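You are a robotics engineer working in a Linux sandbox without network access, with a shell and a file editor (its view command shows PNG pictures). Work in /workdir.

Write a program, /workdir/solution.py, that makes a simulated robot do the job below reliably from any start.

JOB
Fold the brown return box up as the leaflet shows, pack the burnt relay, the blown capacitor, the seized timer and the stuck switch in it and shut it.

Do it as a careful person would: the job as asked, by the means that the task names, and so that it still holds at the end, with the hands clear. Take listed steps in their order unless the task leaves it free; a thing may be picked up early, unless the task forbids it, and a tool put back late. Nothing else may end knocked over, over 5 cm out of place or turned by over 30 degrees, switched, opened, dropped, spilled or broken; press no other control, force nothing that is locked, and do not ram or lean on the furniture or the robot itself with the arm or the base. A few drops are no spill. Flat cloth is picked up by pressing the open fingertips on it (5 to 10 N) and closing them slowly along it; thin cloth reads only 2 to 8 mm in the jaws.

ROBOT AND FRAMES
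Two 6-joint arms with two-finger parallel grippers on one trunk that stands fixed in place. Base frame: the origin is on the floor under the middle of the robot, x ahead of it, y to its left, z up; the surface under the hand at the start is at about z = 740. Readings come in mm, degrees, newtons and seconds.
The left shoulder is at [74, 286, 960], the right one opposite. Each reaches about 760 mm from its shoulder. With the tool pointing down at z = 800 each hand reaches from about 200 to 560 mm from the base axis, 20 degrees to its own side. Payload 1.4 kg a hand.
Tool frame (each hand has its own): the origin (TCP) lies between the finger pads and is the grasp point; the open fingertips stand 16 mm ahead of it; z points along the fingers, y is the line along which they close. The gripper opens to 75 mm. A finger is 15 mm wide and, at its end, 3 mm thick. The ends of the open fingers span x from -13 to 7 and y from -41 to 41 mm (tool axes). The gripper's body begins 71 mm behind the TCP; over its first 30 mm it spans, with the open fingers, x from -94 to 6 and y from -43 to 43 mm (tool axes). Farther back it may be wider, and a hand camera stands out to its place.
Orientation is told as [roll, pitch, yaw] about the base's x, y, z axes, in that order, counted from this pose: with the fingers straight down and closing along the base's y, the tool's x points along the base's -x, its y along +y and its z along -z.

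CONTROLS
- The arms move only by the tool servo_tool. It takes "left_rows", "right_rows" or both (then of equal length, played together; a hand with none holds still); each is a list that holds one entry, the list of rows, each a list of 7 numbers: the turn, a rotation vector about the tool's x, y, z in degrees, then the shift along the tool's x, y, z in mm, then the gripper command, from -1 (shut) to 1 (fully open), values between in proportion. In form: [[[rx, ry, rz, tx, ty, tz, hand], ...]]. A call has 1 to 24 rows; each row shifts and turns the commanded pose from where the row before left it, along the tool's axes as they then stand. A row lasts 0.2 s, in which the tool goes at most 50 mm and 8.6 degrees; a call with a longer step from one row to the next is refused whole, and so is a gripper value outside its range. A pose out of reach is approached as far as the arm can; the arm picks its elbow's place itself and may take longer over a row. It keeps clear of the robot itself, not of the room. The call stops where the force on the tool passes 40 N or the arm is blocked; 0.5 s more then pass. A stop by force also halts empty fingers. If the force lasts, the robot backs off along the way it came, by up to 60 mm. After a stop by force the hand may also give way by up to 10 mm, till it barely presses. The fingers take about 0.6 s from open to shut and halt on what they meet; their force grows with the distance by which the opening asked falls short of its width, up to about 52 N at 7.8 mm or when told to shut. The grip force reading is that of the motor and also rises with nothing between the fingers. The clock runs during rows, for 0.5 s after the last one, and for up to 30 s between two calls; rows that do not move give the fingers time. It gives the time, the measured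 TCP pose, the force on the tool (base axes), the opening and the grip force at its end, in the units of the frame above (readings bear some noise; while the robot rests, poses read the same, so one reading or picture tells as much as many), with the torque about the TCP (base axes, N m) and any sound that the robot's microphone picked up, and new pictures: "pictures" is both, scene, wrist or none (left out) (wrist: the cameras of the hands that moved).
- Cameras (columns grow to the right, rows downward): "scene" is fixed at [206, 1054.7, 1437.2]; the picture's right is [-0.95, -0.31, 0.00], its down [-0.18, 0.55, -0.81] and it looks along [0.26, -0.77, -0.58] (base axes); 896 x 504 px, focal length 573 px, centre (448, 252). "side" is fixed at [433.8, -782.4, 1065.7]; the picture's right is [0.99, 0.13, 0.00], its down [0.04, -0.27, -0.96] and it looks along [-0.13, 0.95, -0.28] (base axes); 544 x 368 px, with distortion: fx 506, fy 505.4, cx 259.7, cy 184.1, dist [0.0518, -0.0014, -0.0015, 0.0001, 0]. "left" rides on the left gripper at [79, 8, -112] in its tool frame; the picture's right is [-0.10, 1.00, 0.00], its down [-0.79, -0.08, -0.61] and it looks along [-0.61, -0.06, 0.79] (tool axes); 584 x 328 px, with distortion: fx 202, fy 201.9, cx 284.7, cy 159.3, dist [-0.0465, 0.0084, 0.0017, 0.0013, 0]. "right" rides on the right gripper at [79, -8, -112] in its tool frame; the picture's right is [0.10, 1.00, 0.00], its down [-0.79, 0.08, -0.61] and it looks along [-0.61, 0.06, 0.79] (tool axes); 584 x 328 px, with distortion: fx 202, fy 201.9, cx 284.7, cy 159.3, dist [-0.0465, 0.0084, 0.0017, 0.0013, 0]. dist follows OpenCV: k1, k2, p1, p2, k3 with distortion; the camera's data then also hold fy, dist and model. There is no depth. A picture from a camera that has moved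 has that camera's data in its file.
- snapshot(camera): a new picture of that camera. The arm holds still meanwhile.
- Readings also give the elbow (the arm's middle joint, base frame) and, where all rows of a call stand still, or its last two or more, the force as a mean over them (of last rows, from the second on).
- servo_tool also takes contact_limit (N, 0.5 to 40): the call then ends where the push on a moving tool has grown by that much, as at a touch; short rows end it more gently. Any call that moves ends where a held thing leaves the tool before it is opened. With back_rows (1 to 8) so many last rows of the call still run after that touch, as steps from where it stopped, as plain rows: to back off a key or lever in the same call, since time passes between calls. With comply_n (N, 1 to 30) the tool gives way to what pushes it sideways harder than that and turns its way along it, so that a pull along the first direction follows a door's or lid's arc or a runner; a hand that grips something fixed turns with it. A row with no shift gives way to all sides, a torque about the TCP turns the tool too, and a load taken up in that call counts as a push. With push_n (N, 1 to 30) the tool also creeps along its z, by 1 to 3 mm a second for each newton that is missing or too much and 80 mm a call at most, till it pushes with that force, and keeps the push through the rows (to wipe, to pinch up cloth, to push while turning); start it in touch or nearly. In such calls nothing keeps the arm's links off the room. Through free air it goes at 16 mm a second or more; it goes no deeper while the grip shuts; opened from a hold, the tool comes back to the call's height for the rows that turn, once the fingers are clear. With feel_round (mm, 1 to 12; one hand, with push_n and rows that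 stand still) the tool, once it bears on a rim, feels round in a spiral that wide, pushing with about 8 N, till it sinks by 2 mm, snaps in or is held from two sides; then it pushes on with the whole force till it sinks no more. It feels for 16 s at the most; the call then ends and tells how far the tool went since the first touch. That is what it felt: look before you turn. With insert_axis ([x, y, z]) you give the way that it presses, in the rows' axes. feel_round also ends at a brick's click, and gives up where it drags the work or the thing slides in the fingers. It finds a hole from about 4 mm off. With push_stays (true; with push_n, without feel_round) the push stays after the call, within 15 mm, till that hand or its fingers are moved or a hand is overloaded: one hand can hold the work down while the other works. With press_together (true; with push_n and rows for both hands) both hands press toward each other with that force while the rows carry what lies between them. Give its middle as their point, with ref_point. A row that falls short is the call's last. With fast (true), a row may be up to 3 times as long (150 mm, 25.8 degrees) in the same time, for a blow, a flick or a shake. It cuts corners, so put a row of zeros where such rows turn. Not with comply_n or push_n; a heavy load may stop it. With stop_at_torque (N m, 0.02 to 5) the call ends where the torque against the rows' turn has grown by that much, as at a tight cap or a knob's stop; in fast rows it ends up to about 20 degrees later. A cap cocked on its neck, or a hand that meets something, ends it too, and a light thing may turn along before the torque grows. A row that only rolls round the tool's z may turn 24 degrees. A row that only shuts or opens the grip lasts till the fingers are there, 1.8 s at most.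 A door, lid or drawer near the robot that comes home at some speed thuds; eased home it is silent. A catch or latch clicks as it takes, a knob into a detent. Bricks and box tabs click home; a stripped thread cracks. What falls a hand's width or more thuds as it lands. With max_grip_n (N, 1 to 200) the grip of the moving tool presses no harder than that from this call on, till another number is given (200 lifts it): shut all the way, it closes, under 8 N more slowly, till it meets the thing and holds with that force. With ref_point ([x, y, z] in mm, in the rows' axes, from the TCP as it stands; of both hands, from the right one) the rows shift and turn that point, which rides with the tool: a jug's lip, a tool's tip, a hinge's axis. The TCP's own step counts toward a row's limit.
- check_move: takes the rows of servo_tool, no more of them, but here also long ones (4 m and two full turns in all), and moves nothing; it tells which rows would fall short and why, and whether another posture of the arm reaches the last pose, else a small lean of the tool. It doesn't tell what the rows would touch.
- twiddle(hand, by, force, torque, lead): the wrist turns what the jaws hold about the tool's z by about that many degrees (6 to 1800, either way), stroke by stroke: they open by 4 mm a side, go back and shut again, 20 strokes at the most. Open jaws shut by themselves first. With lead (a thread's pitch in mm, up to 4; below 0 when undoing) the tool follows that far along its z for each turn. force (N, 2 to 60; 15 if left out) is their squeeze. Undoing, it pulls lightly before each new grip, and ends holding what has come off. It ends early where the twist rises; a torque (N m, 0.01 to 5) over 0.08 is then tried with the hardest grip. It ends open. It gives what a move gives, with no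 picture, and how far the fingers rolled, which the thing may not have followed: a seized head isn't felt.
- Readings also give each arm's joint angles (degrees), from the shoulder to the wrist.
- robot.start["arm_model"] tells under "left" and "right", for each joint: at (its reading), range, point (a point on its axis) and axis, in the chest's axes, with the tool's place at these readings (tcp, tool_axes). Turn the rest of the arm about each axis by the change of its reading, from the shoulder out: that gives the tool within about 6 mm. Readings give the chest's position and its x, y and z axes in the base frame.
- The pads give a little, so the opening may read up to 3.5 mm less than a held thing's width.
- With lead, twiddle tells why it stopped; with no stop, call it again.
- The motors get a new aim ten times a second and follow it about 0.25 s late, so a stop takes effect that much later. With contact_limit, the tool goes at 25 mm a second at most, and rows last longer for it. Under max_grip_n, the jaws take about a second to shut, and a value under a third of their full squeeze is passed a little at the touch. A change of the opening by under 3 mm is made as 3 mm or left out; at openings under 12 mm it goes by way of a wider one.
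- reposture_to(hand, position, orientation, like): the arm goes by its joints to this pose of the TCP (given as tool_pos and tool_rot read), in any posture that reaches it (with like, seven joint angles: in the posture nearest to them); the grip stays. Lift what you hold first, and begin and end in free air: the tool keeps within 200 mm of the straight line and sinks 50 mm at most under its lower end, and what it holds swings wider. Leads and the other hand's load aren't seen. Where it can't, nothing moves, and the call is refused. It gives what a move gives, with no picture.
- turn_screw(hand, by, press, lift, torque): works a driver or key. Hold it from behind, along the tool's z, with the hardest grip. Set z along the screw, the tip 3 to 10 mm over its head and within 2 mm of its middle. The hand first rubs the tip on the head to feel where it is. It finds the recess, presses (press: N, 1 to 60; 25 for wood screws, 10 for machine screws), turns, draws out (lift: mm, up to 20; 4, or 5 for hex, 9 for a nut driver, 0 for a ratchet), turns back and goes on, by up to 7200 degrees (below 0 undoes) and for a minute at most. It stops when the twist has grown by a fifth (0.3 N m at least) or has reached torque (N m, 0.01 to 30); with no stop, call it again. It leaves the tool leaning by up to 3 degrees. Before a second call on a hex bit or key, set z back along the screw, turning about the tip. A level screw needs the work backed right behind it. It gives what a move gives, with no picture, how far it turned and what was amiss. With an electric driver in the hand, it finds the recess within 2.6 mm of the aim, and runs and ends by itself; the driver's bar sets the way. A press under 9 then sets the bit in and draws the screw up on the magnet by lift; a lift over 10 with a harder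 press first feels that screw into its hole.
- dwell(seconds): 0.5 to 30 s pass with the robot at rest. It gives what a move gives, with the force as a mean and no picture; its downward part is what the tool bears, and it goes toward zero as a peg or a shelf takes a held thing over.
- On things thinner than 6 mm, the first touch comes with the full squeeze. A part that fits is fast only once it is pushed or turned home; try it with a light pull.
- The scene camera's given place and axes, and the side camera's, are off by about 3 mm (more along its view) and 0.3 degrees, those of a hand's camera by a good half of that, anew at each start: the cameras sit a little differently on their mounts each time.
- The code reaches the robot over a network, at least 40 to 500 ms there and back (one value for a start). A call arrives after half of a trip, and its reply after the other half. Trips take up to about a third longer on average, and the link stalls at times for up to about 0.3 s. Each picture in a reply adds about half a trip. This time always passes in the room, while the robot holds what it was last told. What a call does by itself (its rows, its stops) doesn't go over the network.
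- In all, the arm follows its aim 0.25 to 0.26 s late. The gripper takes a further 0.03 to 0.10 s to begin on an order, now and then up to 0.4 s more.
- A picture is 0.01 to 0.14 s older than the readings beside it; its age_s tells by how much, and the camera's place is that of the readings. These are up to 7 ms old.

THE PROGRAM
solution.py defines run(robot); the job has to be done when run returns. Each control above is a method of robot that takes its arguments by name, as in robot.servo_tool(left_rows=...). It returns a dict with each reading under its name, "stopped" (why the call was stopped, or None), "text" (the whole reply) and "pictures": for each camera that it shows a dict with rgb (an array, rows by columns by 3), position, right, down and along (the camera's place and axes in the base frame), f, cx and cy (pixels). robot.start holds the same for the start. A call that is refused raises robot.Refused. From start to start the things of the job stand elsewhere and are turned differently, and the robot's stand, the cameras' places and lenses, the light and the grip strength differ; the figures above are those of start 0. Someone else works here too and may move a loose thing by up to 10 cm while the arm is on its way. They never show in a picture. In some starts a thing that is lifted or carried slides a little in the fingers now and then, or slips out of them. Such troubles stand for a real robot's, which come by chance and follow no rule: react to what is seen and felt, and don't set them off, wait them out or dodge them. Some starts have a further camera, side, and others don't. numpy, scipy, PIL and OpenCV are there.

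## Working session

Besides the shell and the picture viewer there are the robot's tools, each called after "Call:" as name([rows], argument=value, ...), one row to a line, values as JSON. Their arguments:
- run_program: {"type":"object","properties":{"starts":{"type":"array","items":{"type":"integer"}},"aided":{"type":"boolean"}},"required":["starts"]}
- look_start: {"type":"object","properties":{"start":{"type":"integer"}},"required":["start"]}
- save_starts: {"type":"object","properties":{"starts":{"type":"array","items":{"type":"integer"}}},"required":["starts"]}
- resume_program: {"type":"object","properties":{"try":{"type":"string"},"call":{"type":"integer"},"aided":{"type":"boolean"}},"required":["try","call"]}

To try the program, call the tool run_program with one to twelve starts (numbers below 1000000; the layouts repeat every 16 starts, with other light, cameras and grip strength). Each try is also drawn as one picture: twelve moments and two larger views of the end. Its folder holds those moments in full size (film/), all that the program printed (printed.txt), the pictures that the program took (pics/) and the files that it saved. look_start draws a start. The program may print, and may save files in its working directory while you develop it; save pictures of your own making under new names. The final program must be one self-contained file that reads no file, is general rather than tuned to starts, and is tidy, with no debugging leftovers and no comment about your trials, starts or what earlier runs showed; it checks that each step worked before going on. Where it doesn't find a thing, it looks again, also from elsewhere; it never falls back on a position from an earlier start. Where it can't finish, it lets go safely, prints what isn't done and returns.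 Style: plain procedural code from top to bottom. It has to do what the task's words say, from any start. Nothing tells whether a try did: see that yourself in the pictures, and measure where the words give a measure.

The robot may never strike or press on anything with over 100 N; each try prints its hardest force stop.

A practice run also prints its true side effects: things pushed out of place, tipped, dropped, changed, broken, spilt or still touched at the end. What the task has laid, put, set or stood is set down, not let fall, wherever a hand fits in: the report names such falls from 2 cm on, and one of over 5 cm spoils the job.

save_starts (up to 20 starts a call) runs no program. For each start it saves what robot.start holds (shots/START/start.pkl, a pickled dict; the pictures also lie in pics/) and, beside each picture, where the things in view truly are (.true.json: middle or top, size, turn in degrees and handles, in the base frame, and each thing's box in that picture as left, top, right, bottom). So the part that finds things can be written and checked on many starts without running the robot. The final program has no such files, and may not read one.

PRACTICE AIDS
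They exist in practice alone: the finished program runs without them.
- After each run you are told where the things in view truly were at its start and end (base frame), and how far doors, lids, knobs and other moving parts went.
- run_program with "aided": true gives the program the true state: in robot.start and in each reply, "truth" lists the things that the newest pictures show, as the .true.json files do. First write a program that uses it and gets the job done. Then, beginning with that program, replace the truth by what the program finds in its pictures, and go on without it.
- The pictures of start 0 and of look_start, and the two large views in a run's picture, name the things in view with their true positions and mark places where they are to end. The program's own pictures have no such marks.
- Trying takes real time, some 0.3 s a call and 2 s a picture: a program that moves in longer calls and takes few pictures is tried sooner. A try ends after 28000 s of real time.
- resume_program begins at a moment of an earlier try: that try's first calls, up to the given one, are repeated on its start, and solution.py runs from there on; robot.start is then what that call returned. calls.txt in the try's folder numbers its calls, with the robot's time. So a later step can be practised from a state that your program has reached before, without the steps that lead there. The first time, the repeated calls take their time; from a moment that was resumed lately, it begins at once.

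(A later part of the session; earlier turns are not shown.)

```bash
cd /workdir && cat p/e_fold.py
```

```text
# ---------------------------------------------------------------- ways of handling the card

def crease(middle, out, up=UP):
    """A crease by a point of it, the way out along its flat panel, and the way in which that folds."""
    return SimpleNamespace(middle=middle, out=out, up=up, axis=np.cross(out, up), swing=np.eye(3))


def ray(K, a):
    return K.out * cos(a) + K.up * sin(a)


def arc(K, a, r):
    return K.middle + r * ray(K, a)


def polar(K, point):
    x, y = np.array([K.out, K.up]) @ (point - K.middle)
    return wrap(heading((x, y)) - 90) + 90, np.hypot(x, y)


def poise(hand, u, v, toward, work, lean=26, above=60):
    """Brings a hand over a point that it is to hold down, and the other to its place, axes and opening for work."""
    place = at(u, v, 3)
    R = across(hand, place, toward, lean, toward)
    R = swing_to_reach(hand, toward, [(place + 90 * UP, R), (place + 30 * toward, R)]) @ R
    go_both(**{hand: (place + above * UP, R, 0), OTHER[hand]: work})
    look(hand)
    return at(u, v, 3), R


def take_wall(hand, u, v, R, newtons):
    """Grips a side wall. Gives the tool axes that it is held with."""
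    before = S.heading
    go(hand, at(u, v, 28) - 50 * R[:, 2], R, 40)
    look(hand)
    place, R = at(u, v, 28), turn(UP, S.heading - before) @ R
    ahead = lag(hand)
    move(hand, [to(place + ahead - 35 * R[:, 2], R), to(place + ahead)], step=15)
    settle(hand, place)
    if not 0.8 < grip(hand, newtons) < 5 or tip(hand)[2] > place[2] + 10:
        raise Trouble('the %s hand missed the side wall' % hand)
    return R


def walls_up():
    return [side for side in HANDS[::-1] if fold(side + ' side') > 70]


def slide(station):
    """Draws the box over the table by a side wall."""
    for hand, side, v in product(HANDS[::-1], walls_up(), (0, -35, 35)):
        point, R = np.array([91.5 * SIGN[side], v]), across(hand, at(91.5 * SIGN[side], v), S.U)
        path = sliding_path(point, R, station)
        if all(reaches(hand, place + z * UP, Q) for place, Q in path for z in (0, 60)):
            break
    else:
        raise Trouble('the box is out of reach')
    rest(OTHER[hand])
    path = sliding_path(point, take_wall(hand, *point, R, 30), station)
    ahead = lag(hand) * UP
    move(hand, [to(place + ahead, Q) for place, Q in path[1:]], step=16, swing=5)
    settle(hand, path[-1][0])
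    held = opening(hand) > 0.8
    release(hand, 30, 55 * UP)
    believe(np.r_[station[:2], S.fit[2:FOLDS], station[2], S.fit[FOLDS + 1:]])
    if not held:
        raise Trouble('the box slipped from the %s hand' % hand)
    look(hand, 14, 5)


def sliding_path(point, R, station):
    """Places and axes for a hand that holds a point (u, v) of the box while that goes to a station."""
    change = station - box_pose()
    change[2] = wrap(change[2])
    return [(np.array([*placed(box_pose() + k * change, point), S.origin[2] + 28]), turn(UP, k * change[2]) @ R)
            for k in np.linspace(0, 1, 7)]


def bring(station):
    """Gets the box to a station unless it is there."""
    for _ in range(3):
        if misplaced(box_pose(), station) < 1.5:
            return
        slide(station) if walls_up() else push_blank()
    raise Trouble('the box would not go into place')


def finger(hand, K, a):
    """Tool axes for pushing a panel over with the shut fingers when it stands at an angle."""
    return K.swing @ across(hand, K.middle, K.out, np.interp(a, [25, 70], [48, 30]))


def sweeping_start(hand, K, length, pitch=0):
    """Sets the swing that a hand needs all through folding a panel. Gives the place, axes and opening to start at."""
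    K.swing = turn((0, -1, 0), pitch)
    poses = [(arc(K, a, length + r), finger(hand, K, a)) for a, r in ((8, 25), (45, 70), (100, 0), (160, 25))]
    K.swing = swing_to_reach(hand, K.out, poses) @ K.swing
    return arc(K, 0, length + 28) + 65 * UP, finger(hand, K, 0), 0


def get_under(hand, K, length, angle):
    """Feels for the table beside a panel, then puts the shut fingertips under its edge."""
    R, spot = finger(hand, K, 0), arc(K, 0, length + 22) + lag(hand) * [1, 1, 0]
    move(hand, [to(spot + 15 * UP), pressing(hand, spot, R, -4 * UP)], step=14)
    K.middle[2] = tip(hand)[2]
    move(hand, [pressing(hand, arc(K, max(angle - 20, 0), length - 10), R, -K.out - 0.5 * UP)], step=12)


def sweep(hand, K, length, peak, press=0):
    """Pushes a panel round its crease to an angle, presses it flat if told to, and lets it come back."""
    extra = 0
    for _ in range(12):
        a, r = polar(K, tip(hand))
        if a > peak - 6 or r > length + 8:
            break
        goal, r = a + min(36, 0.7 * (peak - a) + 3), np.clip(r, length - 18, length - 8)
        move(hand, [pressing(hand, arc(K, b, r), finger(hand, K, b), (200 / r + extra) * ray(K, b + 90) - 2.5 * ray(K, b))
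                    for b in (a + (goal - a) / 2, goal)], step=20)
        extra += 1.5 * (polar(K, tip(hand))[0] < a + 0.4 * (goal - a))
    a, r = polar(K, tip(hand))
    R = finger(hand, K, a)
    if press and a > peak - 15:
        a = 165
        move(hand, [pressing(hand, arc(K, a, min(r, length - 10)), R, -press * UP)], step=12)
    back = 0.42 * a
    move(hand, [to(arc(K, b, length - 10), R) for b in np.linspace(a, back, 5)]
         + [to(arc(K, back, length + 25)), to(arc(K, back, length + 25) + 40 * UP)], step=20)


def rock(end):
    """Gives the front wall (end -1) or the back wall (1) its first bend by rocking the tray over that crease."""
    for hand, s in product(HANDS[::-1], (-1, 1)):
        R = turn(S.U, 24 * end) @ across(hand, at(91.5 * s, 35 * end), S.U)
        if all(reaches(hand, *rocked(91.5 * s, end, R, a)) for a in (-20, 0, 58)):
            break
    else:
        raise Trouble('the box is out of reach')
    rest(OTHER[hand])
    R = take_wall(hand, 91.5 * s, 35 * end, R, 50)
    move(hand, [pressing(hand, *rocked(91.5 * s, end, R, a), -9 * min(1, a / 14) * UP) for a in (14, 28, 42, 55)], step=20)
    move(hand, [to(*rocked(91.5 * s, end, R, a)) for a in (36, 18, 0)], step=20)
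    release(hand, 30, -55 * R[:, 2])


def rocked(u, end, R, a):
    T, pivot = turn(S.U, -a * end), at(0, 81.6 * end)
    return pivot + T @ (at(u, 35 * end, 28) - pivot), T @ R


# ---------------------------------------------------------------- the sides and their ears

def tilt_by_edge(hand, K, R):
    """Lifts the flat blank by its edge, which clings to a finger's pad."""
    look(hand)
    K.middle = at(-91.5 * SIGN[hand], 0)
    ref = pad(R, K.out, 70)
    spot = arc(K, 0, 246) + lag(hand) * [1, 1, 0]
    move(hand, [to(spot + 15 * UP), pressing(hand, spot, R, -4 * UP, ref)], ref, step=14)
    K.middle[2] = tip(hand, ref)[2]
    move(hand, [pressing(hand, arc(K, 0, 232), R, -n * K.out - 4 * UP, ref) for n in (3, 6)], ref, step=10)
    r = polar(K, tip(hand, ref))[1]
    for angles in ((0, 3, 6, 10), (16, 24, 32, 40, 48), (37, 26, 14)):
        path = []
        for a in angles:
            Q = turn(K.axis, 0.8 * a) @ R
            Q = swing_to_reach(hand, Q[:, 1], [(arc(K, a, r - 40), Q)], ref) @ Q
            path.append(pressing(hand, arc(K, a, r), Q, ray(K, a + 90) - 6 * ray(K, a), ref))
        move(hand, path, ref, step=16)
        if polar(K, tip(hand, ref))[1] < r - 15:
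            break
    move(hand, [to(arc(K, 12, r + 22), R), to(arc(K, 12, r + 22) + 50 * UP)], ref)


def tilt_by_wall(hand, K, R):
    """Lifts the blank by the side wall that stands."""
    R = take_wall(hand, 91.5 * SIGN[hand], 0, R, 30)
    K.middle = at(-91.5 * SIGN[hand], 0)
    start, r = polar(K, tip(hand))
    move(hand, [to(arc(K, start + a, r), turn(K.axis, 0.5 * a) @ R) for a in (10, 20, 31, 42, 52, 38, 24, 10)], step=18)
    release(hand, 30, 50 * UP)


def bend_side(side):
    """Gives a side wall its first bend: one hand holds it down, the other tilts the rest of the blank up."""
    s, hand = SIGN[side], OTHER[side]
    K = crease(at(91.5 * s, 0), -s * S.U)
    R = across(hand, at(-120 * s, 0), K.out, 0 if walls_up() else 16)
    work = at(-120 * s, 0, 60), R, 70
    if walls_up():
        T = turn(K.axis, 26)
        R = T.T @ swing_to_reach(hand, T @ K.out, [(arc(K, 62, 190), T @ R)]) @ T @ R
        work = at(-91.5 * s, 0, 28) - 50 * R[:, 2], R, 40
    pin(side, *poise(side, 116 * s, 20, K.out, work, 35, 45), 20, 3 * K.out)
    (tilt_by_wall if walls_up() else tilt_by_edge)(hand, K, R)
    unpin(side)
    expect(side + ' side', 18)
    look(side, 14, 4, [(side + ' side', 0, 36)])


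def raise_side(side):
    s, holder, name = SIGN[side], OTHER[side], side + ' side'
    bring(FLAT_STATION)
    if fold(name) < 10:
        bend_side(side)
    if fold(name) < 10:
        raise Trouble('the %s did not bend' % name)
    K = crease(at(91.5 * s, 0, 1.5), s * S.U)
    pin(holder, *poise(holder, -40 * s, 0, K.out, sweeping_start(side, K, 49)), 22, 2 * K.out)
    look(side)
    K.middle = at(91.5 * s, 0, 1.5)
    get_under(side, K, 49, fold(name))
    sweep(side, K, 49, 135, 20)
    expect(name, 90)
    for end in ('front', 'back'):
        expect('%s %s ear' % (side, end), -35)
    look(side, unsure=[(name, 10, 106), (side + ' front ear', -60, 10), (side + ' back ear', -60, 10)])
    unpin(holder)
    if fold(name) < 82:
        raise Trouble('the %s does not stand' % name)


def ear_crease(side, end):
    s = SIGN[side]
    K = crease(at(91.5 * s, 78.3 * end, 28), end * S.V, -s * S.U)
    K.swing = swing_to_reach(side, S.U, [(arc(K, a, 42) + 52 * UP, ear_axes(K, a)) for a in (-30, 0, 50)])
    return K


def ear_axes(K, a):
    return turn(K.axis, a) @ K.swing @ upright(S.heading)


def swing_ear(hand, K, start):
    """Grips an ear and turns it inward."""
    R, ahead = ear_axes(K, max(start, -30)), lag(hand)
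    move(hand, [to(arc(K, start, 38) + ahead + 35 * UP, R, 50), to(arc(K, start, 38) + ahead)], step=15)
    if 0.8 < grip(hand, 25) < 5:
        move(hand, [pressing(hand, arc(K, a, 38), ear_axes(K, a), 1.5 * ray(K, a + 90))
                    for a in np.linspace(max(start, -30), 74, 8)[1:]], step=12)
    release(hand, 30, 45 * UP)


def pinch_ear(hand, K, start, lead):
    """Pushes an ear on round with one finger, and pinches it flat against its side wall."""
    R = ear_axes(K, 0)
    ref = pad(R, K.up, 60)
    path = [pressing(hand, arc(K, a, 38) + lead * max(sin(a), 0) * K.out - 3 * UP, R, (a > start) * 1.2 * ray(K, a + 90), ref)
            for a in np.linspace(start, 130, 7)]
    move(hand, [to(path[0][0] + 45 * UP, R, 60)], ref, step=30)
    move(hand, path, ref, step=14)
    flat = K.middle - 31 * K.out + 2 * K.up - 3 * UP
    move(hand, [to(flat + lag(hand) * [0.5, 0.5, 0], R, 0, 5), to(None, rows=2)], max_grip_n=30)
    away = flat + 8 * K.up + (42 + lead) * K.out
    move(hand, [to(flat + 8 * K.up + 6 * K.out, R, 50, 3), to(away), to(away + 50 * UP)], step=18)


def fold_ear(side, end):
    s, holder, name = SIGN[side], OTHER[side], side + (' back ear' if end > 0 else ' front ear')
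    bring(FLAT_STATION)
    K = ear_crease(side, end)
    work = arc(K, fold(name), 38) + 48 * UP, ear_axes(K, np.clip(fold(name), -30, 0)), 50
    pin(holder, *poise(holder, -42 * s, -25 * end, s * S.U, work))
    look(side, unsure=[(name, -60, 100)])
    if fold(name) < 10:
        swing_ear(side, ear_crease(side, end), fold(name))
        expect(name, 30)
        look(side, unsure=[(name, -60, 100)])
    if fold(name) >= 5:
        pinch_ear(side, ear_crease(side, end), fold(name) - 35, 8 if end > 0 else 22)
        expect(name, 88)
        look(side, unsure=[(name, -60, 100)])
    unpin(holder)
    if fold(name) < 80:
        raise Trouble('the %s does not stay in' % name)


# ---------------------------------------------------------------- the front wall

def straddling(K, v, z, gap, lean, push, down, rows=0):
    """A waypoint with the right hand's outer fingertip at v and z from the front crease, pushing in and down."""
    place = K.middle - v * K.out + (z - 1.5) * UP + gap / 2 * (UP * sin(lean) - K.out * cos(lean))
    return pressing('right', place, across('right', K.middle, K.out, lean), -push * K.out - down * UP, TIP, gap, rows)


def roll_front():
    """Stands the front wall up and rolls the inner wall down over the ears, between the fingers."""
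    K = crease(at(0, -81.7, 1.5), -S.V)
    R = across('right', K.middle, K.out, 50)
    pin('left', *poise('left', 0, 25, K.out, (arc(K, 0, 130) + 70 * UP, R, 0), 30, 70), 20, 3 * K.out)
    look('right', unsure=[('front wall', 0, 60)])
    if fold('front wall') < 6:
        raise Trouble('the front wall did not bend')
    K = crease(at(0, -81.7, 1.5), -S.V)
    get_under('right', K, 102, min(fold('front wall'), 30) + 8)
    move('right', [pressing('right', arc(K, a, np.interp(a, [45, 70], [93, 86])), R, 1.8 * ray(K, a + 90) - (a < 50) * 1.5 * ray(K, a))
                   for a in range(20, 71, 10)], step=14)
    move('right', [straddling(K, *pose) for pose in (
        (-60, 40, 56, 50, 1.5, 0, 4), (-36, 44, 56, 50, 2, 0), (-18, 42, 56, 50, 3, 1), (-3, 36, 56, 50, 4, 2),
        (-3, 36, 50, 25, 4, 4), (-3, 35, 44, 0, 3, 5))], step=10)
    for z, down in ((24, 7), (12, 5), (12, 9), (12, 14)):
        if tip('right')[2] > K.middle[2] + 15:
            move('right', [straddling(K, -3, z, 44, 0, 1.5, down)], step=6, max_grip_n=200)
    for gap in (37, 31, 26, 21, 16, 10):
        move('right', [straddling(K, -3, 12, gap, 0, 1, 0, 2)])
    for name, angle in (('front wall', 52), ('wall top', 56), ('inner wall', 32)):
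        expect(name, angle)
    if not 6.5 < grip('right', 25) < 12:
        raise Trouble('the inner wall did not roll in')
    for name in ('front wall', 'wall top', 'inner wall', 'left front ear', 'right front ear'):
        expect(name, 90)
    wall = tip('right') * [1, 1, 0] + (K.middle[2] + 22) * UP
    release('right', 22, wall - tip('right'))
    unpin('left')
    return wall


def seat_tabs(wall):
    """Holds the doubled wall lightly and pushes it down till both tabs have clicked, then presses its top square."""
    R = across('right', wall, S.V)
    for u, push in ((0, 30), (0, 35), (40, 33), (-40, 33)):
        if S.clicks < 2:
            move('right', [to(wall + u * S.U + lag('right'), R)], step=15)
            grip('right', 8)
            ahead = lag('right') * [1, 1, 0]
            move('right', [pressing('right', tip('right') + ahead - 0.25 * push * UP, R, -push * UP)], step=5)
            move('right', [to(tip('right') + ahead, R), to(None, gap=22)], step=15)
    if S.clicks < 2:
        raise Trouble('the tabs did not click into their slots')
    top, R = wall + 2 * S.V + 30 * UP, across('right', wall, S.U)
    move('right', [to(wall + 50 * UP), to(top + 18 * UP, R, 40)])
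    settle('right', top + 12 * UP)
    ahead = lag('right') * [1, 1, 0]
    move('right', [to(top + ahead), pressing('right', top + ahead, R, -34 * UP)], step=5)
    move('right', [to(top + ahead, R), to(top + 45 * UP)], step=20)


def fold_front():
    bring(MAIN_STATION)
    if fold('front wall') < 10:
        rock(-1)
        expect('front wall', 22)
    S.clicks = 0
    seat_tabs(roll_front())
    look('right', 14, 4)


# ---------------------------------------------------------------- the lid

def bend_back():
    """Bends the back wall a little, so that the lid floats over the table."""
    bring(MAIN_STATION)
    rock(1)
    expect('back wall', 16)
    expect('lid', 2)
    look('right', 14, 4, [('back wall', 0, 36)])
    if fold('back wall') < 6:
        raise Trouble('the back wall did not bend')


def fold_on_lid(hand, name, u, v, out, length, peak, press, pitch):
    """Gets under a panel of the floating lid, holds the lid down with the other hand and folds the panel."""
    holder = OTHER[hand]
    K = crease(at(u, v, 1.5), out)
    held = poise(holder, 0, 200, out, sweeping_start(hand, K, length, pitch), above=85)
    look(hand)
    K.middle = at(u, v, 1.5)
    get_under(hand, K, length, 0)
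    pin(holder, *held)
    if fold(name) < 15:
        move(hand, [pressing(hand, arc(K, 0, length - 5), finger(hand, K, 0), -3 * out - UP)], step=12)
        K.middle += np.clip(polar(K, tip(hand))[1] - length + 5, -10, 10) * out
    sweep(hand, K, length, peak, press)
    unpin(holder)
    expect(name, 97 if press else 50)
    look(hand, 14, 4, [('back wall', 0, 36), (name, 0, 112)])


def fold_wing(side):
    bring(WING_STATION)
    fold_on_lid(side, side + ' wing', 86.7 * SIGN[side], 220, SIGN[side] * S.U, 42, 135, 11, 18)
    if fold(side + ' wing') < 89:
        raise Trouble('the %s wing does not stand' % side)


def fold_flap():
    """Folds the flap only so far that it stays springy and will hold the lid shut."""
    bring(MAIN_STATION)
    fold_on_lid('left', 'flap', 0, 283.7, S.V, 40, 96, 0, 0)
    if fold('flap') < 32:
        raise Trouble('the flap did not fold')


def behind_lid(wall, lid, r, off):
    """The point off the lid's outer face, r from its crease, with the back wall and the lid at these angles."""
    return on_panel('lid', 0, 130.4 + r, -off, {'back wall': wall, 'lid': lid})


def raise_back():
    bring(MAIN_STATION)
    R = across('left', at(0, 200), S.V, 50)
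    pin('right', *poise('right', 0, -35, S.V, (at(0, 350, 90), R, 0), 30, 75))
    look('left', unsure=[('back wall', 0, 56)])
    wall, lid = fold('back wall'), fold('lid')
    under = behind_lid(wall, lid, 125, 18)
    under[2] = max(under[2], TABLE + 3)
    move('left', [to(under + 70 * S.V), to(under)], step=20)
    move('left', [to(behind_lid(wall + (90 - wall) * k, lid, 120, 12 - 9 * k)) for k in (0.2, 0.4, 0.6, 0.8, 1)]
         + [to(behind_lid(90, *point)) for point in ((lid, 120, 25), (0, 25, 25), (0, 20, 3), (0, 20, -18))], step=20)
    move('left', [to(at(0, 150, 80)), to(at(0, 280, 90))])
    unpin('right')
    expect('back wall', 44)
    expect('lid', 12)
    look('right', 14, 4, [('back wall', 10, 70), ('lid', 0, 36)])
    if fold('back wall') < 28:
        raise Trouble('the back wall did not come up')


# ---------------------------------------------------------------- packing and shutting

SLOTS = ((38, 32), (-38, 32), (38, -27), (-38, -27))


def in_tray(place):
    return np.all(np.abs(in_box(place)[:2]) < (90, 80))


def parts_in_box():
    """Where in the box the right hand's camera sees parts."""
    go('right', at(-10, -15, 95), upright(0, 5), 75)
    view = look('right')
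    return [in_box(part.place) for part in parts_near(righted(view, S.fit[3:6]), S.origin, 100, PART_TOP + 3)
            if in_tray(part.place)]


def pack_part(part):
    slot = max(SLOTS, key=lambda slot: min(apart(np.array([*slot, 0]), S.packed), 50))
    goal = at(*slot, 3)
    taken = take_part(part, [(goal, S.heading - 90, 25)], S.spots)
    if taken and taken[1] is goal:
        hand, _, R = taken
        go(hand, at(*slot, S.level + 65), R, None, GRASP, S.level + 65)
        look(hand)
        if put_down(hand, at(*slot, 3), R, 0):
            S.packed.append(np.array([*slot, 0]))
    elif taken and put_down(*taken, 75):
        S.spots.append(taken[1])
    else:
        S.spots.append(part.place)


def pack():
    bring(MAIN_STATION)
    rest('left')
    S.room_at = lambda place: off_blank(place, box_pose()) > 40
    S.spots, S.parked, S.surveys = S.spots + S.parked, [], 0
    for _ in range(20):
        if S.spots and len(S.packed) < len(PARTS):
            seen = [part for part in inspect(S.spots.pop()) if not in_tray(part.place)]
            if seen:
                S.spots = [spot for spot in S.spots if apart(spot, [seen[0].place]) > 30]
                pack_part(seen[0])
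            continue
        S.packed = parts_in_box()
        if len(S.packed) >= len(PARTS):
            return
        S.spots = [spot for spot in survey() if not in_tray(spot)]
    raise Trouble('only %d of the parts are in the box' % len(S.packed))


def by_hinge(ahead, above):
    return at(0, 81.5 - ahead, 50.4 + above)


def move_both(left, right, left_ref, right_ref, step):
    play({'left': spread('left', left, left_ref, step, 8), 'right': spread('right', right, right_ref, step, 8)})


def shut_lid():
    """The left hand's open jaws bring the back wall up and the lid down; the right hand tucks the flap in."""
    bring(MAIN_STATION)
    L, R = across('left', at(0, 80), S.V, 38), across('right', at(0, -80), -S.V, 60)
    low, high = pad(L, S.V, 75), pad(R, S.V, 34)
    go_both((at(0, 270, 70), L, 75), (at(0, -140, 75), R, 0))
    look('right', unsure=[('back wall', 20, 90), ('lid', 0, 80)])
    stop = at(0, -87, 28) + lag('right')
    look('left')
    back = at(0, 83, 30)
    move_both([to(back + 125 * S.V)], [to(stop - 25 * S.V), to(stop)], low, TIP, 15)
    move_both([pressing('left', back + v * S.V, L, -2.5 * S.V - down * UP, low, rows=3) for v, down in ((90, 0), (55, 0), (25, 1), (0, 2))],
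              [pressing('right', stop, R, 2 * S.V, rows=6)], low, TIP, 14)
    back = tip('left', low)
    move_both([pressing('left', back, L, -S.V - 2.2 * UP, low)], [to(stop, R, rows=2), to(stop - 60 * S.V + 30 * UP),
                                                                  to(stop - 50 * S.V + 95 * UP, R, 34)], low, TIP, 25)
    expect('back wall', 90)
    expect('lid', 66)
    look('right', unsure=[('lid', 46, 82), ('flap', 26, 100)])
    back, ahead = tip('left', low), lag('right', high)
    move('right', [to(on_panel('flap', 0, 283.7 + 25, lift) + ahead) for lift in (-22, -2)], high, step=12)
    tuck = ((160.7, 30.5, 1, 2), (153.7, 22, 4.5, 1), (146, 20, 7, 1), (146, 20, 9, 1))
    move_both([pressing('left', back, L, -(1 + push) * S.V - 2 * UP, low, rows=4) for _, _, push, _ in tuck],
              [pressing('right', by_hinge(x, z), R, push * S.V - down * UP, high, rows=4) for x, z, push, down in tuck],
              low, high, 12)
    L = across('left', at(0, 80), S.V, 25)
    move_both([pressing('left', back, L, -8 * S.V - 4 * UP, low, rows=5)],
              [pressing('right', by_hinge(146, 5), R, 7 * S.V - 2 * UP, high, rows=5)], low, high, 12)
    move_both([pressing('left', back, L, -2 * S.V - 6 * UP, low, rows=4)],
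              [to(by_hinge(160, 10), R, rows=4), to(by_hinge(200, 25)), to(by_hinge(190, 70))], low, high, 15)
    R = across('right', at(0, -55), S.V, 25, S.V)
    go('right', at(0, -55, 95), R, 0, clear=0)
    pin('right', at(0, -55, 53), R, 15)
    move('left', [to(back + 5 * S.V, L), to(back + 40 * S.V + 60 * UP)], low, step=15)
    move('right', [to(tip('right'), R), to(at(0, -55, 70))], step=8)
    unpin('right')
    S.reply = S.robot.dwell(seconds=2)
    expect('lid', 90)
    expect('flap', 88)
    look('right', 14, 4, [('lid', 30, 94), ('back wall', 50, 92)])
    if fold('lid') + fold('back wall') < 174:
        expect('flap', 55)
        raise Trouble('the lid does not stay shut')


# ---------------------------------------------------------------- the job

STEPS = [('clear the table', clear_table),
         ('raise the left side', raise_side, 'left'), ('raise the right side', raise_side, 'right'),
         ('fold in the right front ear', fold_ear, 'right', -1), ('fold in the right back ear', fold_ear, 'right', 1),
         ('fold in the left front ear', fold_ear, 'left', -1), ('fold in the left back ear', fold_ear, 'left', 1),
         ('fold the front wall', fold_front), ('bend the back wall', bend_back),
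         ('fold the right wing', fold_wing, 'right'), ('fold the left wing', fold_wing, 'left'),
         ('fold the flap', fold_flap), ('raise the back wall', raise_back),
         ('pack the parts', pack), ('shut the lid', shut_lid)]


def begin(robot):
    S.robot, S.reply = robot, robot.start
    S.command = {hand: read_pose(hand) for hand in HANDS}
    S.gap = {hand: opening(hand) for hand in HANDS}
    S.twist, S.pinned, S.carrying = dict.fromkeys(HANDS, 0), {}, None
    S.creased = np.zeros(len(PANELS), bool)
    S.spots, S.parked, S.packed, S.surveys, S.clicks = [], [], [], 0, 0
    believe(np.r_[430, 130, TABLE, np.zeros(3 + len(PANELS))])


def let_go():
    """Sets down what is carried, and draws both hands back from the box."""
    if S.carrying:
        S.spots.append(S.carrying[1])
        put_down(*S.carrying, 85)
    for hand in sorted(HANDS, key=lambda hand: hand in S.pinned):
        if hand in S.pinned:
            unpin(hand)
        elif tip(hand)[2] < TABLE + 70:
            S.command[hand] = read_pose(hand)
            release(hand, np.clip(opening(hand) + 12, 25, 75), -70 * read_pose(hand)[1][:, 2])


def carry_out(what, step, *arguments):
    """Does a step, and starts it anew after trouble. Tells whether it got done."""
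    for attempt in range(4):
        try:
            if attempt:
                let_go()
                find_again()
            step(*arguments)
            return True
        except (Trouble, S.robot.Refused) as trouble:
            print('Trouble when trying to %s: %s.' % (what, trouble))
    return False


def run(robot):
    begin(robot)
    todo = list(STEPS)
    while todo and carry_out(*todo[0]):
        todo.pop(0)
    try:
        let_go()
        for hand in HANDS:
            rest(hand)
    except (Trouble, robot.Refused) as trouble:
        print('The hands could not be drawn back: %s.' % trouble)
    print('Not done: %s.' % ', '.join(step[0] for step in todo) if todo else 'The box is folded, packed and shut.')
```

```bash
cd /workdir && cat p/b_see.py p/c_look.py
```

```text
# ---------------------------------------------------------------- the blank

def block(u0, u1, v0, v1):
    return [(u0, v0), (u1, v0), (u1, v1), (u0, v1)]


def list_panels():
    """Name, parent, a point of the crease, the way out from it and the outline, all as it lies flat."""
    panels = [('floor', None, (0, 0), (0, 1), block(-91.5, 91.5, -81.5, 81.5)),
              ('front wall', 'floor', (0, -81.7), (0, -1), block(-92.5, 92.5, -130.8, -81.7)),
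              ('wall top', 'front wall', (0, -130.8), (0, -1), block(-88, 88, -137.4, -130.8)),
              ('inner wall', 'wall top', (0, -137.4), (0, -1), block(-86.5, 86.5, -183.5, -137.4)),
              ('back wall', 'floor', (0, 81.5), (0, 1), block(-90, 90, 81.5, 130.4)),
              ('lid', 'back wall', (0, 130.4), (0, 1), block(-86.7, 86.7, 130.4, 283.7)),
              ('flap', 'lid', (0, 283.7), (0, 1), [(-82, 283.7), (82, 283.7), (70, 324), (-70, 324)])]
    for side, s in SIGN.items():
        for name, parent, (u, v), (du, dv), outline in (
                ('side', 'floor', (91.5, 0), (1, 0), block(91.5, 140.5, -78.3, 78.3)),
                ('front ear', side + ' side', (0, -78.3), (0, -1), [(95.5, -137), (129, -137), (138.5, -119),
                                                                    (138.5, -78.3), (95.5, -78.3)]),
                ('back ear', side + ' side', (0, 78.3), (0, 1), [(94.5, 78.3), (139, 78.3), (139, 115),
                                                                 (128, 134), (94.5, 134)]),
                ('wing', 'lid', (86.7, 0), (1, 0), [(86.7, 136), (104, 145), (118, 161), (128.5, 182),
                                                    (128.5, 260), (86.7, 276)])):
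            panels.append((side + ' ' + name, parent, (s * u, v), (s * du, dv),
                           [(s * a, b) for a, b in outline[::s]]))
    return panels


def list_edges():
    """Points along all outlines with their panel and direction, and each outline as half planes."""
    owner, points, along, fences = [], [], [], np.zeros((len(PANELS), 8, 3))
    for k, panel in enumerate(PANELS):
        corners = np.c_[panel[4], np.zeros(len(panel[4]))]
        for j, (a, b) in enumerate(zip(corners, np.roll(corners, -1, 0))):
            n = max(1, round(np.linalg.norm(b - a) / 7))
            out = np.cross(unit(b - a), UP)
            fences[k, j] = out[0], out[1], -out @ a
            owner += [k] * n
            points += [a + (b - a) * (i + 0.5) / n for i in range(n)]
            along += [unit(b - a)] * n
    return np.array(owner), np.array(points), np.array(along), fences


def line_of(name):
    """A panel and all that it hangs on."""
    return [] if name is None else [name] + line_of(PANELS[NAMES.index(name)][1])


PANELS = list_panels()
NAMES = [panel[0] for panel in PANELS]
OWNER, EDGE, EDGE_WAY, FENCES = list_edges()
HANGS_ON = np.array([[other in line_of(name) for other in NAMES] for name in NAMES])
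CREASE = np.array([(*panel[2], 0) for panel in PANELS], float)
AXIS = np.cross([(*panel[3], 0) for panel in PANELS], UP)
FOLDS = 6       # a fit's figures: x, y, z of the box, the camera's turn, the box's heading, the folds


def panel_frames(fit, pivot):
    """Turn and shift that take each panel from the flat blank to where a camera sees it."""
    turns = Rotation.from_rotvec(AXIS * np.radians(fit[FOLDS:])[:, None]).as_matrix()
    error = Rotation.from_rotvec(np.radians(fit[3:6])).as_matrix()
    R, t = [error @ turn(UP, fit[FOLDS] - 90)], [pivot + error @ (fit[:3] + 1.5 * UP - pivot)]
    for k in range(1, len(PANELS)):
        j = NAMES.index(PANELS[k][1])
        R.append(R[j] @ turns[k])
        t.append(t[j] + R[j] @ (CREASE[k] - turns[k] @ CREASE[k]))
    return np.array(R), np.array(t)


def first_hits(R, t, eye, rays):
    """The nearest panel on each ray (-1 for none) and how far off it is."""
    start = np.einsum('kji,kj->ki', R, eye - t)
    local = np.einsum('kji,nj->kni', R, rays)
    far = -start[:, None, 2] / (local[..., 2] + 1e-9)
    points = start[:, None] + far[..., None] * local
    points[..., 2] = 1
    far[((points @ FENCES.transpose(0, 2, 1)).max(2) > 0.4) | (far < 0)] = 1e6
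    return np.where(far.min(0) < 1e6, far.argmin(0), -1), far.min(0)


# ---------------------------------------------------------------- pictures

def project(view, points):
    """Column and row of points; far outside the picture for those that the camera cannot see."""
    d = np.asarray(points, float) - view.position
    z = d @ view.along
    x, y = d @ view.right / np.maximum(z, 1), d @ view.down / np.maximum(z, 1)
    r2 = np.minimum(x * x + y * y, 6)
    k1, k2, p1, p2, k3 = view.dist
    g = 1 + r2 * (k1 + r2 * (k2 + r2 * k3))
    x, y = x * g + 2 * p1 * x * y + p2 * (r2 + 2 * x * x), y * g + p1 * (r2 + 2 * y * y) + 2 * p2 * x * y
    pixels = np.stack([view.f * x + view.cx - 0.5, view.fy * y + view.cy - 0.5], -1)
    return np.where((z > 1)[..., None], np.clip(pixels, -9000, 9000), -9000).astype(np.float32)


def sample(view, image, points):
    """The image's values at a grid of points; 0 outside it."""
    return cv2.remap(image, project(view, points), None, cv2.INTER_LINEAR)


def robot_hulls(hand, margin):
    """Convex clouds of points that cover a hand and its arm."""
    p, R = read_pose(hand)
    _, _, at, _ = arm_pose(hand, joints(hand))
    half = opening(hand) / 2
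    hulls = [[(x, s * (half + y), z) for x, z, thick in ((7, 17, 3), (-7, 17, 3), (9, -72, 26), (-82, -72, 26))
              for y in (0, thick)] for s in (-1, 1)]
    hulls.append([(x, y, z) for x in (-96, 4) for y in (-52, 52) for z in (-65, -101)])
    hulls = [p + np.array(hull, float) @ R.T for hull in hulls]
    balls = unit([(x, y, z) for x in (-1, 0, 1) for y in (-1, 0, 1) for z in (-1, 0, 1) if x or y or z])
    hulls = [(hull[:, None] + margin * balls).reshape(-1, 3) for hull in hulls]
    if margin > 3:
        neck, eye = p + R @ [-44, 0, -115], p + R @ [85, 0, -122]
        for a, b, radius in ((neck, at[4], 42), (neck, eye, 16), (eye, eye, 26), (at[3], at[3], 55),
                             (at[3], at[2], 45), (at[2], at[1], 50), (at[1], at[0], 60)):
            hulls.append(np.vstack([a + (radius + margin) * balls, b + (radius + margin) * balls]))
    return hulls


def table_grid(x0, x1, y0, y1, step, height=0):
    x, y = np.meshgrid(np.arange(x0, x1, step), np.arange(y0, y1, step), indexing='ij')
    return np.stack([x, y, np.full(x.shape, TABLE + height)], -1)


def make_view(camera, picture):
    """A picture with its camera's data, and maps of what is free of the robot and what is card."""
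    view = SimpleNamespace(camera=camera, **{'fy': picture['f'], 'dist': np.zeros(5), **picture})
    view.pivot = tip(camera) if camera in HANDS else np.array(view.position, float)
    view.free = np.ones(view.rgb.shape[:2], np.float32)
    for hand in HANDS:
        for hull in robot_hulls(hand, 2 if hand == camera else 8):
            hull = hull[(hull - view.position) @ view.along > 25]
            if len(hull) > 2:
                cv2.fillConvexPoly(view.free, cv2.convexHull(project(view, hull).astype(np.int32)), 0)
    rgb = cv2.GaussianBlur(view.rgb.astype(np.float32), (0, 0), 0.7)
    grid = table_grid(300, 720, -450, 300, 6)
    seen = sample(view, rgb, grid)[sample(view, view.free, grid) > 0.99]
    seen = seen if len(seen) > 200 else rgb.reshape(-1, 3)
    warmth = (seen[:, 0] - seen[:, 2]) / (seen[:, 0] + seen[:, 2] + 12)
    grey = seen[warmth < max(0.1, np.percentile(warmth, 10))]
    white = np.median(grey[grey.sum(1) >= np.median(grey.sum(1))], 0)
    view.colour = rgb / white
    red, blue = view.colour[..., 0], view.colour[..., 2]
    view.card = np.clip(((red - blue) / (red + blue + 0.08) - 0.03) / 0.12, 0, 1)
    view.light = np.log(view.colour.mean(2) + 0.08)
    return view


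def take_view(camera):
    S.reply = S.robot.snapshot(camera=camera)
    return make_view(camera, S.reply['pictures'][camera])


# ---------------------------------------------------------------- fitting the box to a picture

def visible_edges(view, fit):
    """The outline points that a view should show. Their normals are a pixel long and point off the card."""
    R, t = panel_frames(fit, view.pivot)
    points = np.einsum('nij,nj->ni', R[OWNER], EDGE) + t[OWNER]
    keep = np.flatnonzero(sample(view, view.free, points[None])[0] > 0.99)
    far = np.linalg.norm(points[keep] - view.position, axis=1)
    keep = keep[first_hits(R, t, view.position, unit(points[keep] - view.position))[1] > far - 6]
    points, owner = points[keep], OWNER[keep]
    rays = unit(points - view.position)
    pixel = ((points - view.position) @ view.along / view.f)[:, None]
    along = np.einsum('nij,nj->ni', R[owner], EDGE_WAY[keep])
    normal = unit(np.cross(along, rays) + 1e-9)
    a, b = (first_hits(R, t, view.position, unit(points + s * normal * (2.5 * pixel + 2) - view.position))[0]
            for s in (-1, 1))
    faces = [R[k, :, 2] * np.sign((R[k, :, 2] * rays).sum(1))[:, None] for k in (a, b)]
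    rim = (a < 0) != (b < 0)
    ridge = (a >= 0) & (b >= 0) & ((faces[0] * faces[1]).sum(1) < 0.75)
    normal[a < 0] *= -1
    points = points + normal * (1.5 * rim * np.abs((R[owner, :, 2] * normal).sum(1)))[:, None]
    use = rim | ridge
    return SimpleNamespace(points=points[use], normal=(normal * pixel)[use], along=(along * pixel)[use],
                           owner=owner[use], rim=rim[use], R=R, t=t)


def edge_strength(view, edges, reach):
    """How much each place along each normal, up to reach pixels either way, looks like its edge."""
    steps = np.arange(-reach - 2, reach + 3)[:, None]
    line = edges.points[:, None] + steps * edges.normal[:, None]
    maps = np.dstack([view.card, view.light, view.free])
    card, light, free = np.moveaxis(
        sum(sample(view, maps, line + s * edges.along[:, None]) for s in (-1.5, 0, 1.5)) / 3, 2, 0)
    rim = (card[:, :-4] + card[:, 1:-3] - card[:, 3:-1] - card[:, 4:]) / 2
    ridge = np.tanh(3.5 * np.abs(light[:, 1:-3] - light[:, 3:-1])) * np.minimum(card[:, :-4], card[:, 4:])
    strength = np.where(edges.rim[:, None], np.maximum(rim, 0), 0.8 * ridge)
    return strength * (np.minimum(free[:, :-4], free[:, 4:]) > 0.99)


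def edge_slopes(view, fit, edges):
    """By how many pixels each edge point moves along its normal for each of the fit's figures."""
    normal = edges.normal / (edges.normal ** 2).sum(1)[:, None]
    axes = np.einsum('kij,kj->ki', edges.R, np.vstack([UP, AXIS[1:]]))
    pivots = np.einsum('kij,kj->ki', edges.R, CREASE) + edges.t
    folds = (np.cross(edges.points[:, None] - pivots, normal[:, None]) * axes).sum(2) * HANGS_ON[edges.owner]
    return np.hstack([normal, np.radians(np.cross(edges.points - view.pivot, normal)), np.radians(folds)])


def refine(view, start, guess, doubt, narrowing=(1, 0.7, 0.45, 0.3, 0.2, 0.1, 0.05, 0.02)):
    """Moves a fit from start till the model's edges lie on the picture's, held back by guess and doubt."""
    fit, left = start.copy(), doubt
    for k in narrowing:
        edges = visible_edges(view, fit)
        if len(edges.rim) < 8:
            break
        J = edge_slopes(view, fit, edges)
        width = np.clip(1.3 * k * np.linalg.norm(J * doubt, axis=1), 1.5, 16)
        reach = int(2 * width.max()) + 1
        steps = np.arange(-reach, reach + 1)
        strength = edge_strength(view, edges, reach)
        liked = strength * np.exp(-0.5 * (steps / width[:, None]) ** 2)
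        near = strength ** 3 * (np.abs(steps - steps[liked.argmax(1)][:, None]) <= 2)
        offset = near @ steps / (near.sum(1) + 1e-9)
        trust = np.clip(2 * near.max(1) ** (1 / 3) - 0.4, 0, 1) * (liked.max(1) > 0.05)
        trust *= np.where(edges.rim, 1, 0.5) / (2 + width ** 2 / 4)
        change = np.zeros(len(fit))
        for scale in (1.5, 0.8, 0.5):
            weight = trust / (1 + ((offset - J @ change) / (scale * width + 0.4)) ** 2) ** 2
            A = J.T @ (weight[:, None] * J) + np.diag(doubt ** -2.0)
            change = np.linalg.solve(A, J.T @ (weight * offset) + (guess - fit) / doubt ** 2)
        fit, left = fit + change, np.sqrt(np.diag(np.linalg.inv(A)))
    return fit, left


def support(view, fit):
    """For each outline point in view: how well the picture bears it out, its panel, and whether it is a rim."""
    edges = visible_edges(view, fit)
    if len(edges.rim) < 8:
        return np.zeros(1), np.zeros(1, int), np.ones(1, bool)
    return np.clip(edge_strength(view, edges, 1).max(1) / 0.5, 0, 1), edges.owner, edges.rim


def merit(view, fit):
    good, _, rim = support(view, fit)
    return ((good - 0.4) * np.where(rim, 1, 0.6)).sum()


def believable(view, fit):
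    good, _, rim = support(view, fit)
    return good[rim].sum() > 14 and good[rim].mean() > 0.6


def search(view, fit, spin, far):
    """Fits, within spin and far of the one given, whose shadows on the table cover most card and least else."""
    cell, half = 5, 76
    x, y = fit[:2] - far - cell * half
    size = 2 * (far + cell * half) + 1
    evidence = sample(view, (2 * view.card - 1) * view.free, table_grid(x, x + size, y, y + size, cell))
    found = []
    for change in np.arange(-spin, spin + 1, 5):
        trial = fit.copy()
        trial[FOLDS] += change
        shape = np.zeros((2 * half + 1, 2 * half + 1), np.uint8)
        for panel, R, t in zip(PANELS, *panel_frames(trial, view.pivot)):
            rays = np.array(panel[4], float) @ R[:, :2].T + t - view.position
            shadow = view.position + rays * ((TABLE - view.position[2]) / np.minimum(rays[:, 2:], -20))
            cv2.fillConvexPoly(shape, np.round((shadow - fit[:3])[:, 1::-1] / cell + half).astype(np.int32), 1)
        pattern = 2.0 * shape - cv2.dilate(shape, np.ones((9, 9)))
        _, score, _, (j, i) = cv2.minMaxLoc(cv2.matchTemplate(evidence, pattern.astype(np.float32), cv2.TM_CCORR))
        trial[:2] += np.array([i, j]) * cell - far
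        found.append((score, trial))
    return [trial for _, trial in sorted(found, key=lambda item: -item[0])[:5]]


def fit_view(view, shift=8, spin=1.5, unsure=()):
    """The best fit of the box near where it is believed to be; unsure gives folds with their ranges."""
    guess = S.fit.copy()
    guess[2:6] = TABLE, 0, 0, S.twist.get(view.camera, 0)
    tilt = (4, 3, 3, 2) if view.camera in HANDS else (1, 0.01, 0.01, 0.01)
    doubt = np.r_[shift, shift, tilt, spin, np.where(S.creased[1:], 3, 0.3)]
    loose = doubt.copy()
    for name, low, high in unsure:
        loose[FOLDS + NAMES.index(name)] = min(8, (high - low) / 4)
    fit, _ = refine(view, guess, guess, loose)
    good, _, rim = support(view, fit)
    if good[rim].sum() < 0.85 * rim.sum():
        starts = [guess + np.pad(1.5 * shift * way(a)[:2], (0, len(guess) - 2)) for a in range(45, 360, 90)]
        fit = max([fit] + [refine(view, start, guess, loose)[0] for start in starts], key=lambda f: merit(view, f))
    for name, low, high in unsure:
        k = FOLDS + NAMES.index(name)
        trials = [np.r_[fit[:k], a, fit[k + 1:]] for a in (fit[k], *np.arange(low, high + 1, 4))]
        fit = max(trials, key=lambda f: merit(view, f) - 0.02 * abs(f[k] - guess[k]))
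        guess[k], doubt[k] = fit[k], 5
    return refine(view, fit, guess, doubt, (0.2, 0.1, 0.05))[0] if unsure else fit


def believe(fit):
    S.fit, S.origin, S.heading = fit, fit[:3], fit[FOLDS]
    S.U, S.V = way(S.heading - 90), way(S.heading)


def locate(view, spin=30, far=130):
    """Looks for the box farther afield in one view. Tells whether it is there."""
    before, fits = S.fit, []
    for trial in search(view, np.r_[S.fit[:2], TABLE, 0, 0, 0, S.fit[FOLDS:]], spin, far):
        S.fit = trial
        fits.append(fit_view(view, 10, 4))
    fit = max(fits, key=lambda f: merit(view, f))
    found = believable(view, fit)
    believe(fit if found else before)
    return found


def look(camera, shift=8, spin=1.5, unsure=()):
    """Takes a picture and finds the box as that camera has it; a box far from its place stops the step."""
    view = take_view(camera)
    before = S.origin
    fit = fit_view(view, shift, spin, unsure)
    if not believable(view, fit):
        if not locate(view if camera == 'scene' else take_view('scene')):
            find_again()
            raise Trouble('the box was lost from sight')
        fit = fit_view(view, 12, 2, unsure)
    if believable(view, fit):
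        believe(fit)
        if camera in HANDS:
            S.twist[camera] += 0.5 * (fit[5] - S.twist[camera])
    if np.linalg.norm((S.origin - before)[:2]) > 25 + 2 * shift:
        raise Trouble('the box has been moved')
    return view


def find_again():
    """Looks for the box from above with each camera in turn."""
    for hand in HANDS:
        unpin(hand)
        rest(hand)
    if locate(take_view('scene'), 90, 200):
        return
    for hand in HANDS:
        go(hand, *lookout(hand), clear=200)
        if locate(take_view(hand), 90, 200):
            return
    raise Trouble('the box is not to be seen')


def lookout(hand, k=0):
    """A place, axes and opening from which a hand's camera sees much of the table."""
    x, y, lean = ((300, 150, 15), (410, 130, -5), (310, 340, 5))[k]
    return np.array([x, -y * SIGN[hand], TABLE + 210]), upright(0, lean, (-1, 0, 0)), 75


def at(u, v, z=0):
    return S.origin + u * S.U + v * S.V + z * UP


def in_box(point):
    return np.array([S.U, S.V, UP]) @ (point - S.origin)


def fold(name):
    return S.fit[FOLDS + NAMES.index(name)]


def expect(name, angle):
    S.fit[FOLDS + NAMES.index(name)] = angle
    S.creased[NAMES.index(name)] = True


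def on_panel(name, u, v, lift=0, folds=()):
    """Where a point of the flat blank is now, or would be with some folds at other angles."""
    fit = np.r_[S.fit[:3], 0, 0, 0, S.fit[FOLDS:]]
    for other, angle in dict(folds).items():
        fit[FOLDS + NAMES.index(other)] = angle
    R, t = panel_frames(fit, S.origin)
    return R[NAMES.index(name)] @ [u, v, lift] + t[NAMES.index(name)]


# ---------------------------------------------------------------- finding the parts

PARTS = {'burnt relay': (40, 32, (5, 8)),       # length, width, and the middle as told from the red label
         'blown capacitor': (47, 33, (0, 7)),
         'seized timer': (54, 44, (11, 11)),
         'stuck switch': (42, 26, (0, 0))}
PART_TOP = 20.5


def righted(view, error):
    """The view with its camera turned back by the error found for it."""
    T = Rotation.from_rotvec(np.radians(error)).as_matrix().T
    return SimpleNamespace(**{**vars(view), 'position': view.pivot + T @ (view.position - view.pivot),
                              'right': T @ view.right, 'down': T @ view.down, 'along': T @ view.along})


def redness(colour):
    red, green, blue = np.moveaxis(colour, -1, 0)
    return (red - green - np.maximum(green - blue, 0)) / (red + green + 0.15)


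def red_marks(view, x0, x1, y0, y1, height=PART_TOP):
    """Middle, direction, length and breadth of each red patch at the height of a part's top."""
    grid = table_grid(x0, x1, y0, y1, 1, height)
    red = cv2.GaussianBlur(sample(view, redness(view.colour) * view.free, grid), (0, 0), 1.5)
    count, labels, stats, _ = cv2.connectedComponentsWithStats((red > 0.055).astype(np.uint8))
    marks = []
    for k in range(1, count):
        if 50 < stats[k, 4] < 650:
            inside = labels == k
            points = grid[inside & (red > 0.4 * np.percentile(red[inside], 90))]
            spreads, axes = np.linalg.eigh(np.cov(points[:, :2].T))
            marks.append((points.mean(0), heading(axes[:, 1]), *np.sqrt(12 * np.abs(spreads[::-1]))))
    return marks


def patch(view, image, middle, yaw, xs, ys):
    x, y = np.meshgrid(xs, ys, indexing='ij')
    return sample(view, image, middle + x[..., None] * way(yaw) + y[..., None] * way(yaw + 90))


def outline_merit(view, middle, yaw, length, width):
    """How well a top of that size, lying there, is marked out by edges and free of them inside."""
    logs = np.log(patch(view, view.colour, middle, yaw, np.arange(-34, 35), np.arange(-34, 35)) + 0.08)
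    a, b, total = round(length / 2), round(width / 2), 0
    for image, a, b in ((logs, a, b), (logs.transpose(1, 0, 2), b, a)):
        steps = np.tanh(5 * np.abs(image[3:] - image[:-3]).max(2))[:, 37 - b:32 + b]
        lines = np.percentile(steps, 30, axis=1)
        total += lines[31 - a:35 - a].max() + lines[31 + a:35 + a].max() - lines[37 - a:29 + a].mean()
    return total / 4


def parts_near(view, place, far=130, height=PART_TOP):
    """The parts that a close view shows round a place: name, middle and direction of each."""
    parts = []
    for label, yaw, length, breadth in red_marks(view, place[0] - far, place[0] + far,
                                                 place[1] - far, place[1] + far, height):
        if not (17 < length < 34 and length > 1.6 * breadth):
            continue
        red, _, blue = np.median(patch(view, view.colour, label, yaw, np.arange(-16, 17), [-9, 9]), (0, 1))
        options = []
        for name, (long, wide, (dx, dy)) in PARTS.items():
            for a in yaw + np.array([0, -5, 5, 180, 175, 185]):
                middle = label + dx * way(a) + dy * way(a + 90)
                dot = redness(patch(view, view.colour, label, a, np.arange(23, 28), np.arange(18, 23))).mean() > 0.1
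                sign = {'seized timer': 2 * dot - 1, 'stuck switch': 2 * (blue - red > 0.15 * (blue + red)) - 1}
                options.append((outline_merit(view, middle, a, long, wide) + 0.6 * sign.get(name, 0), name, middle, a))
        score, name, middle, a = max(options, key=lambda option: option[0])
        if score > 0.25:
            parts.append(SimpleNamespace(name=name, place=middle * [1, 1, 0] + TABLE * UP, yaw=a, score=score))
    return sorted(parts, key=lambda part: np.linalg.norm((part.place - place)[:2]))


def spot_parts(views, right_end):
    """Rough places of the parts in distant views."""
    spots = []
    for view in views:
        for middle, _, length, _ in red_marks(view, 130, 780, right_end, 240):
            ring = patch(view, view.colour, middle, 0, [-45, 0, 45], [-45, 0, 45]).reshape(-1, 3)
            plain = (np.ptp(ring, axis=1) < 0.2 * ring.max(1)) & (ring.min(1) > 0.2)
            if length < 40 and plain.sum() >= 3 and on_free_ground(middle):
                spots.append((np.linalg.norm(middle - view.position) / view.f, middle - PART_TOP * UP))
    places = []
    for _, place in sorted(spots, key=lambda spot: spot[0]):
        if all(np.linalg.norm(place - other) > 42 for other in places):
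            places.append(place)
    return places


def upright_view(view):
    """A hand camera's view, set right by the box if that is in it."""
    fit = fit_view(view, 10, 0.5)
    return righted(view, fit[3:6]) if believable(view, fit) else view


def on_free_ground(points):
    """Whether points keep out of the far left of the table, where the leaflet stands, or within the blank's first place."""
    return (points[..., None, :2] <= S.bounds).all(-1).any(-1)
```

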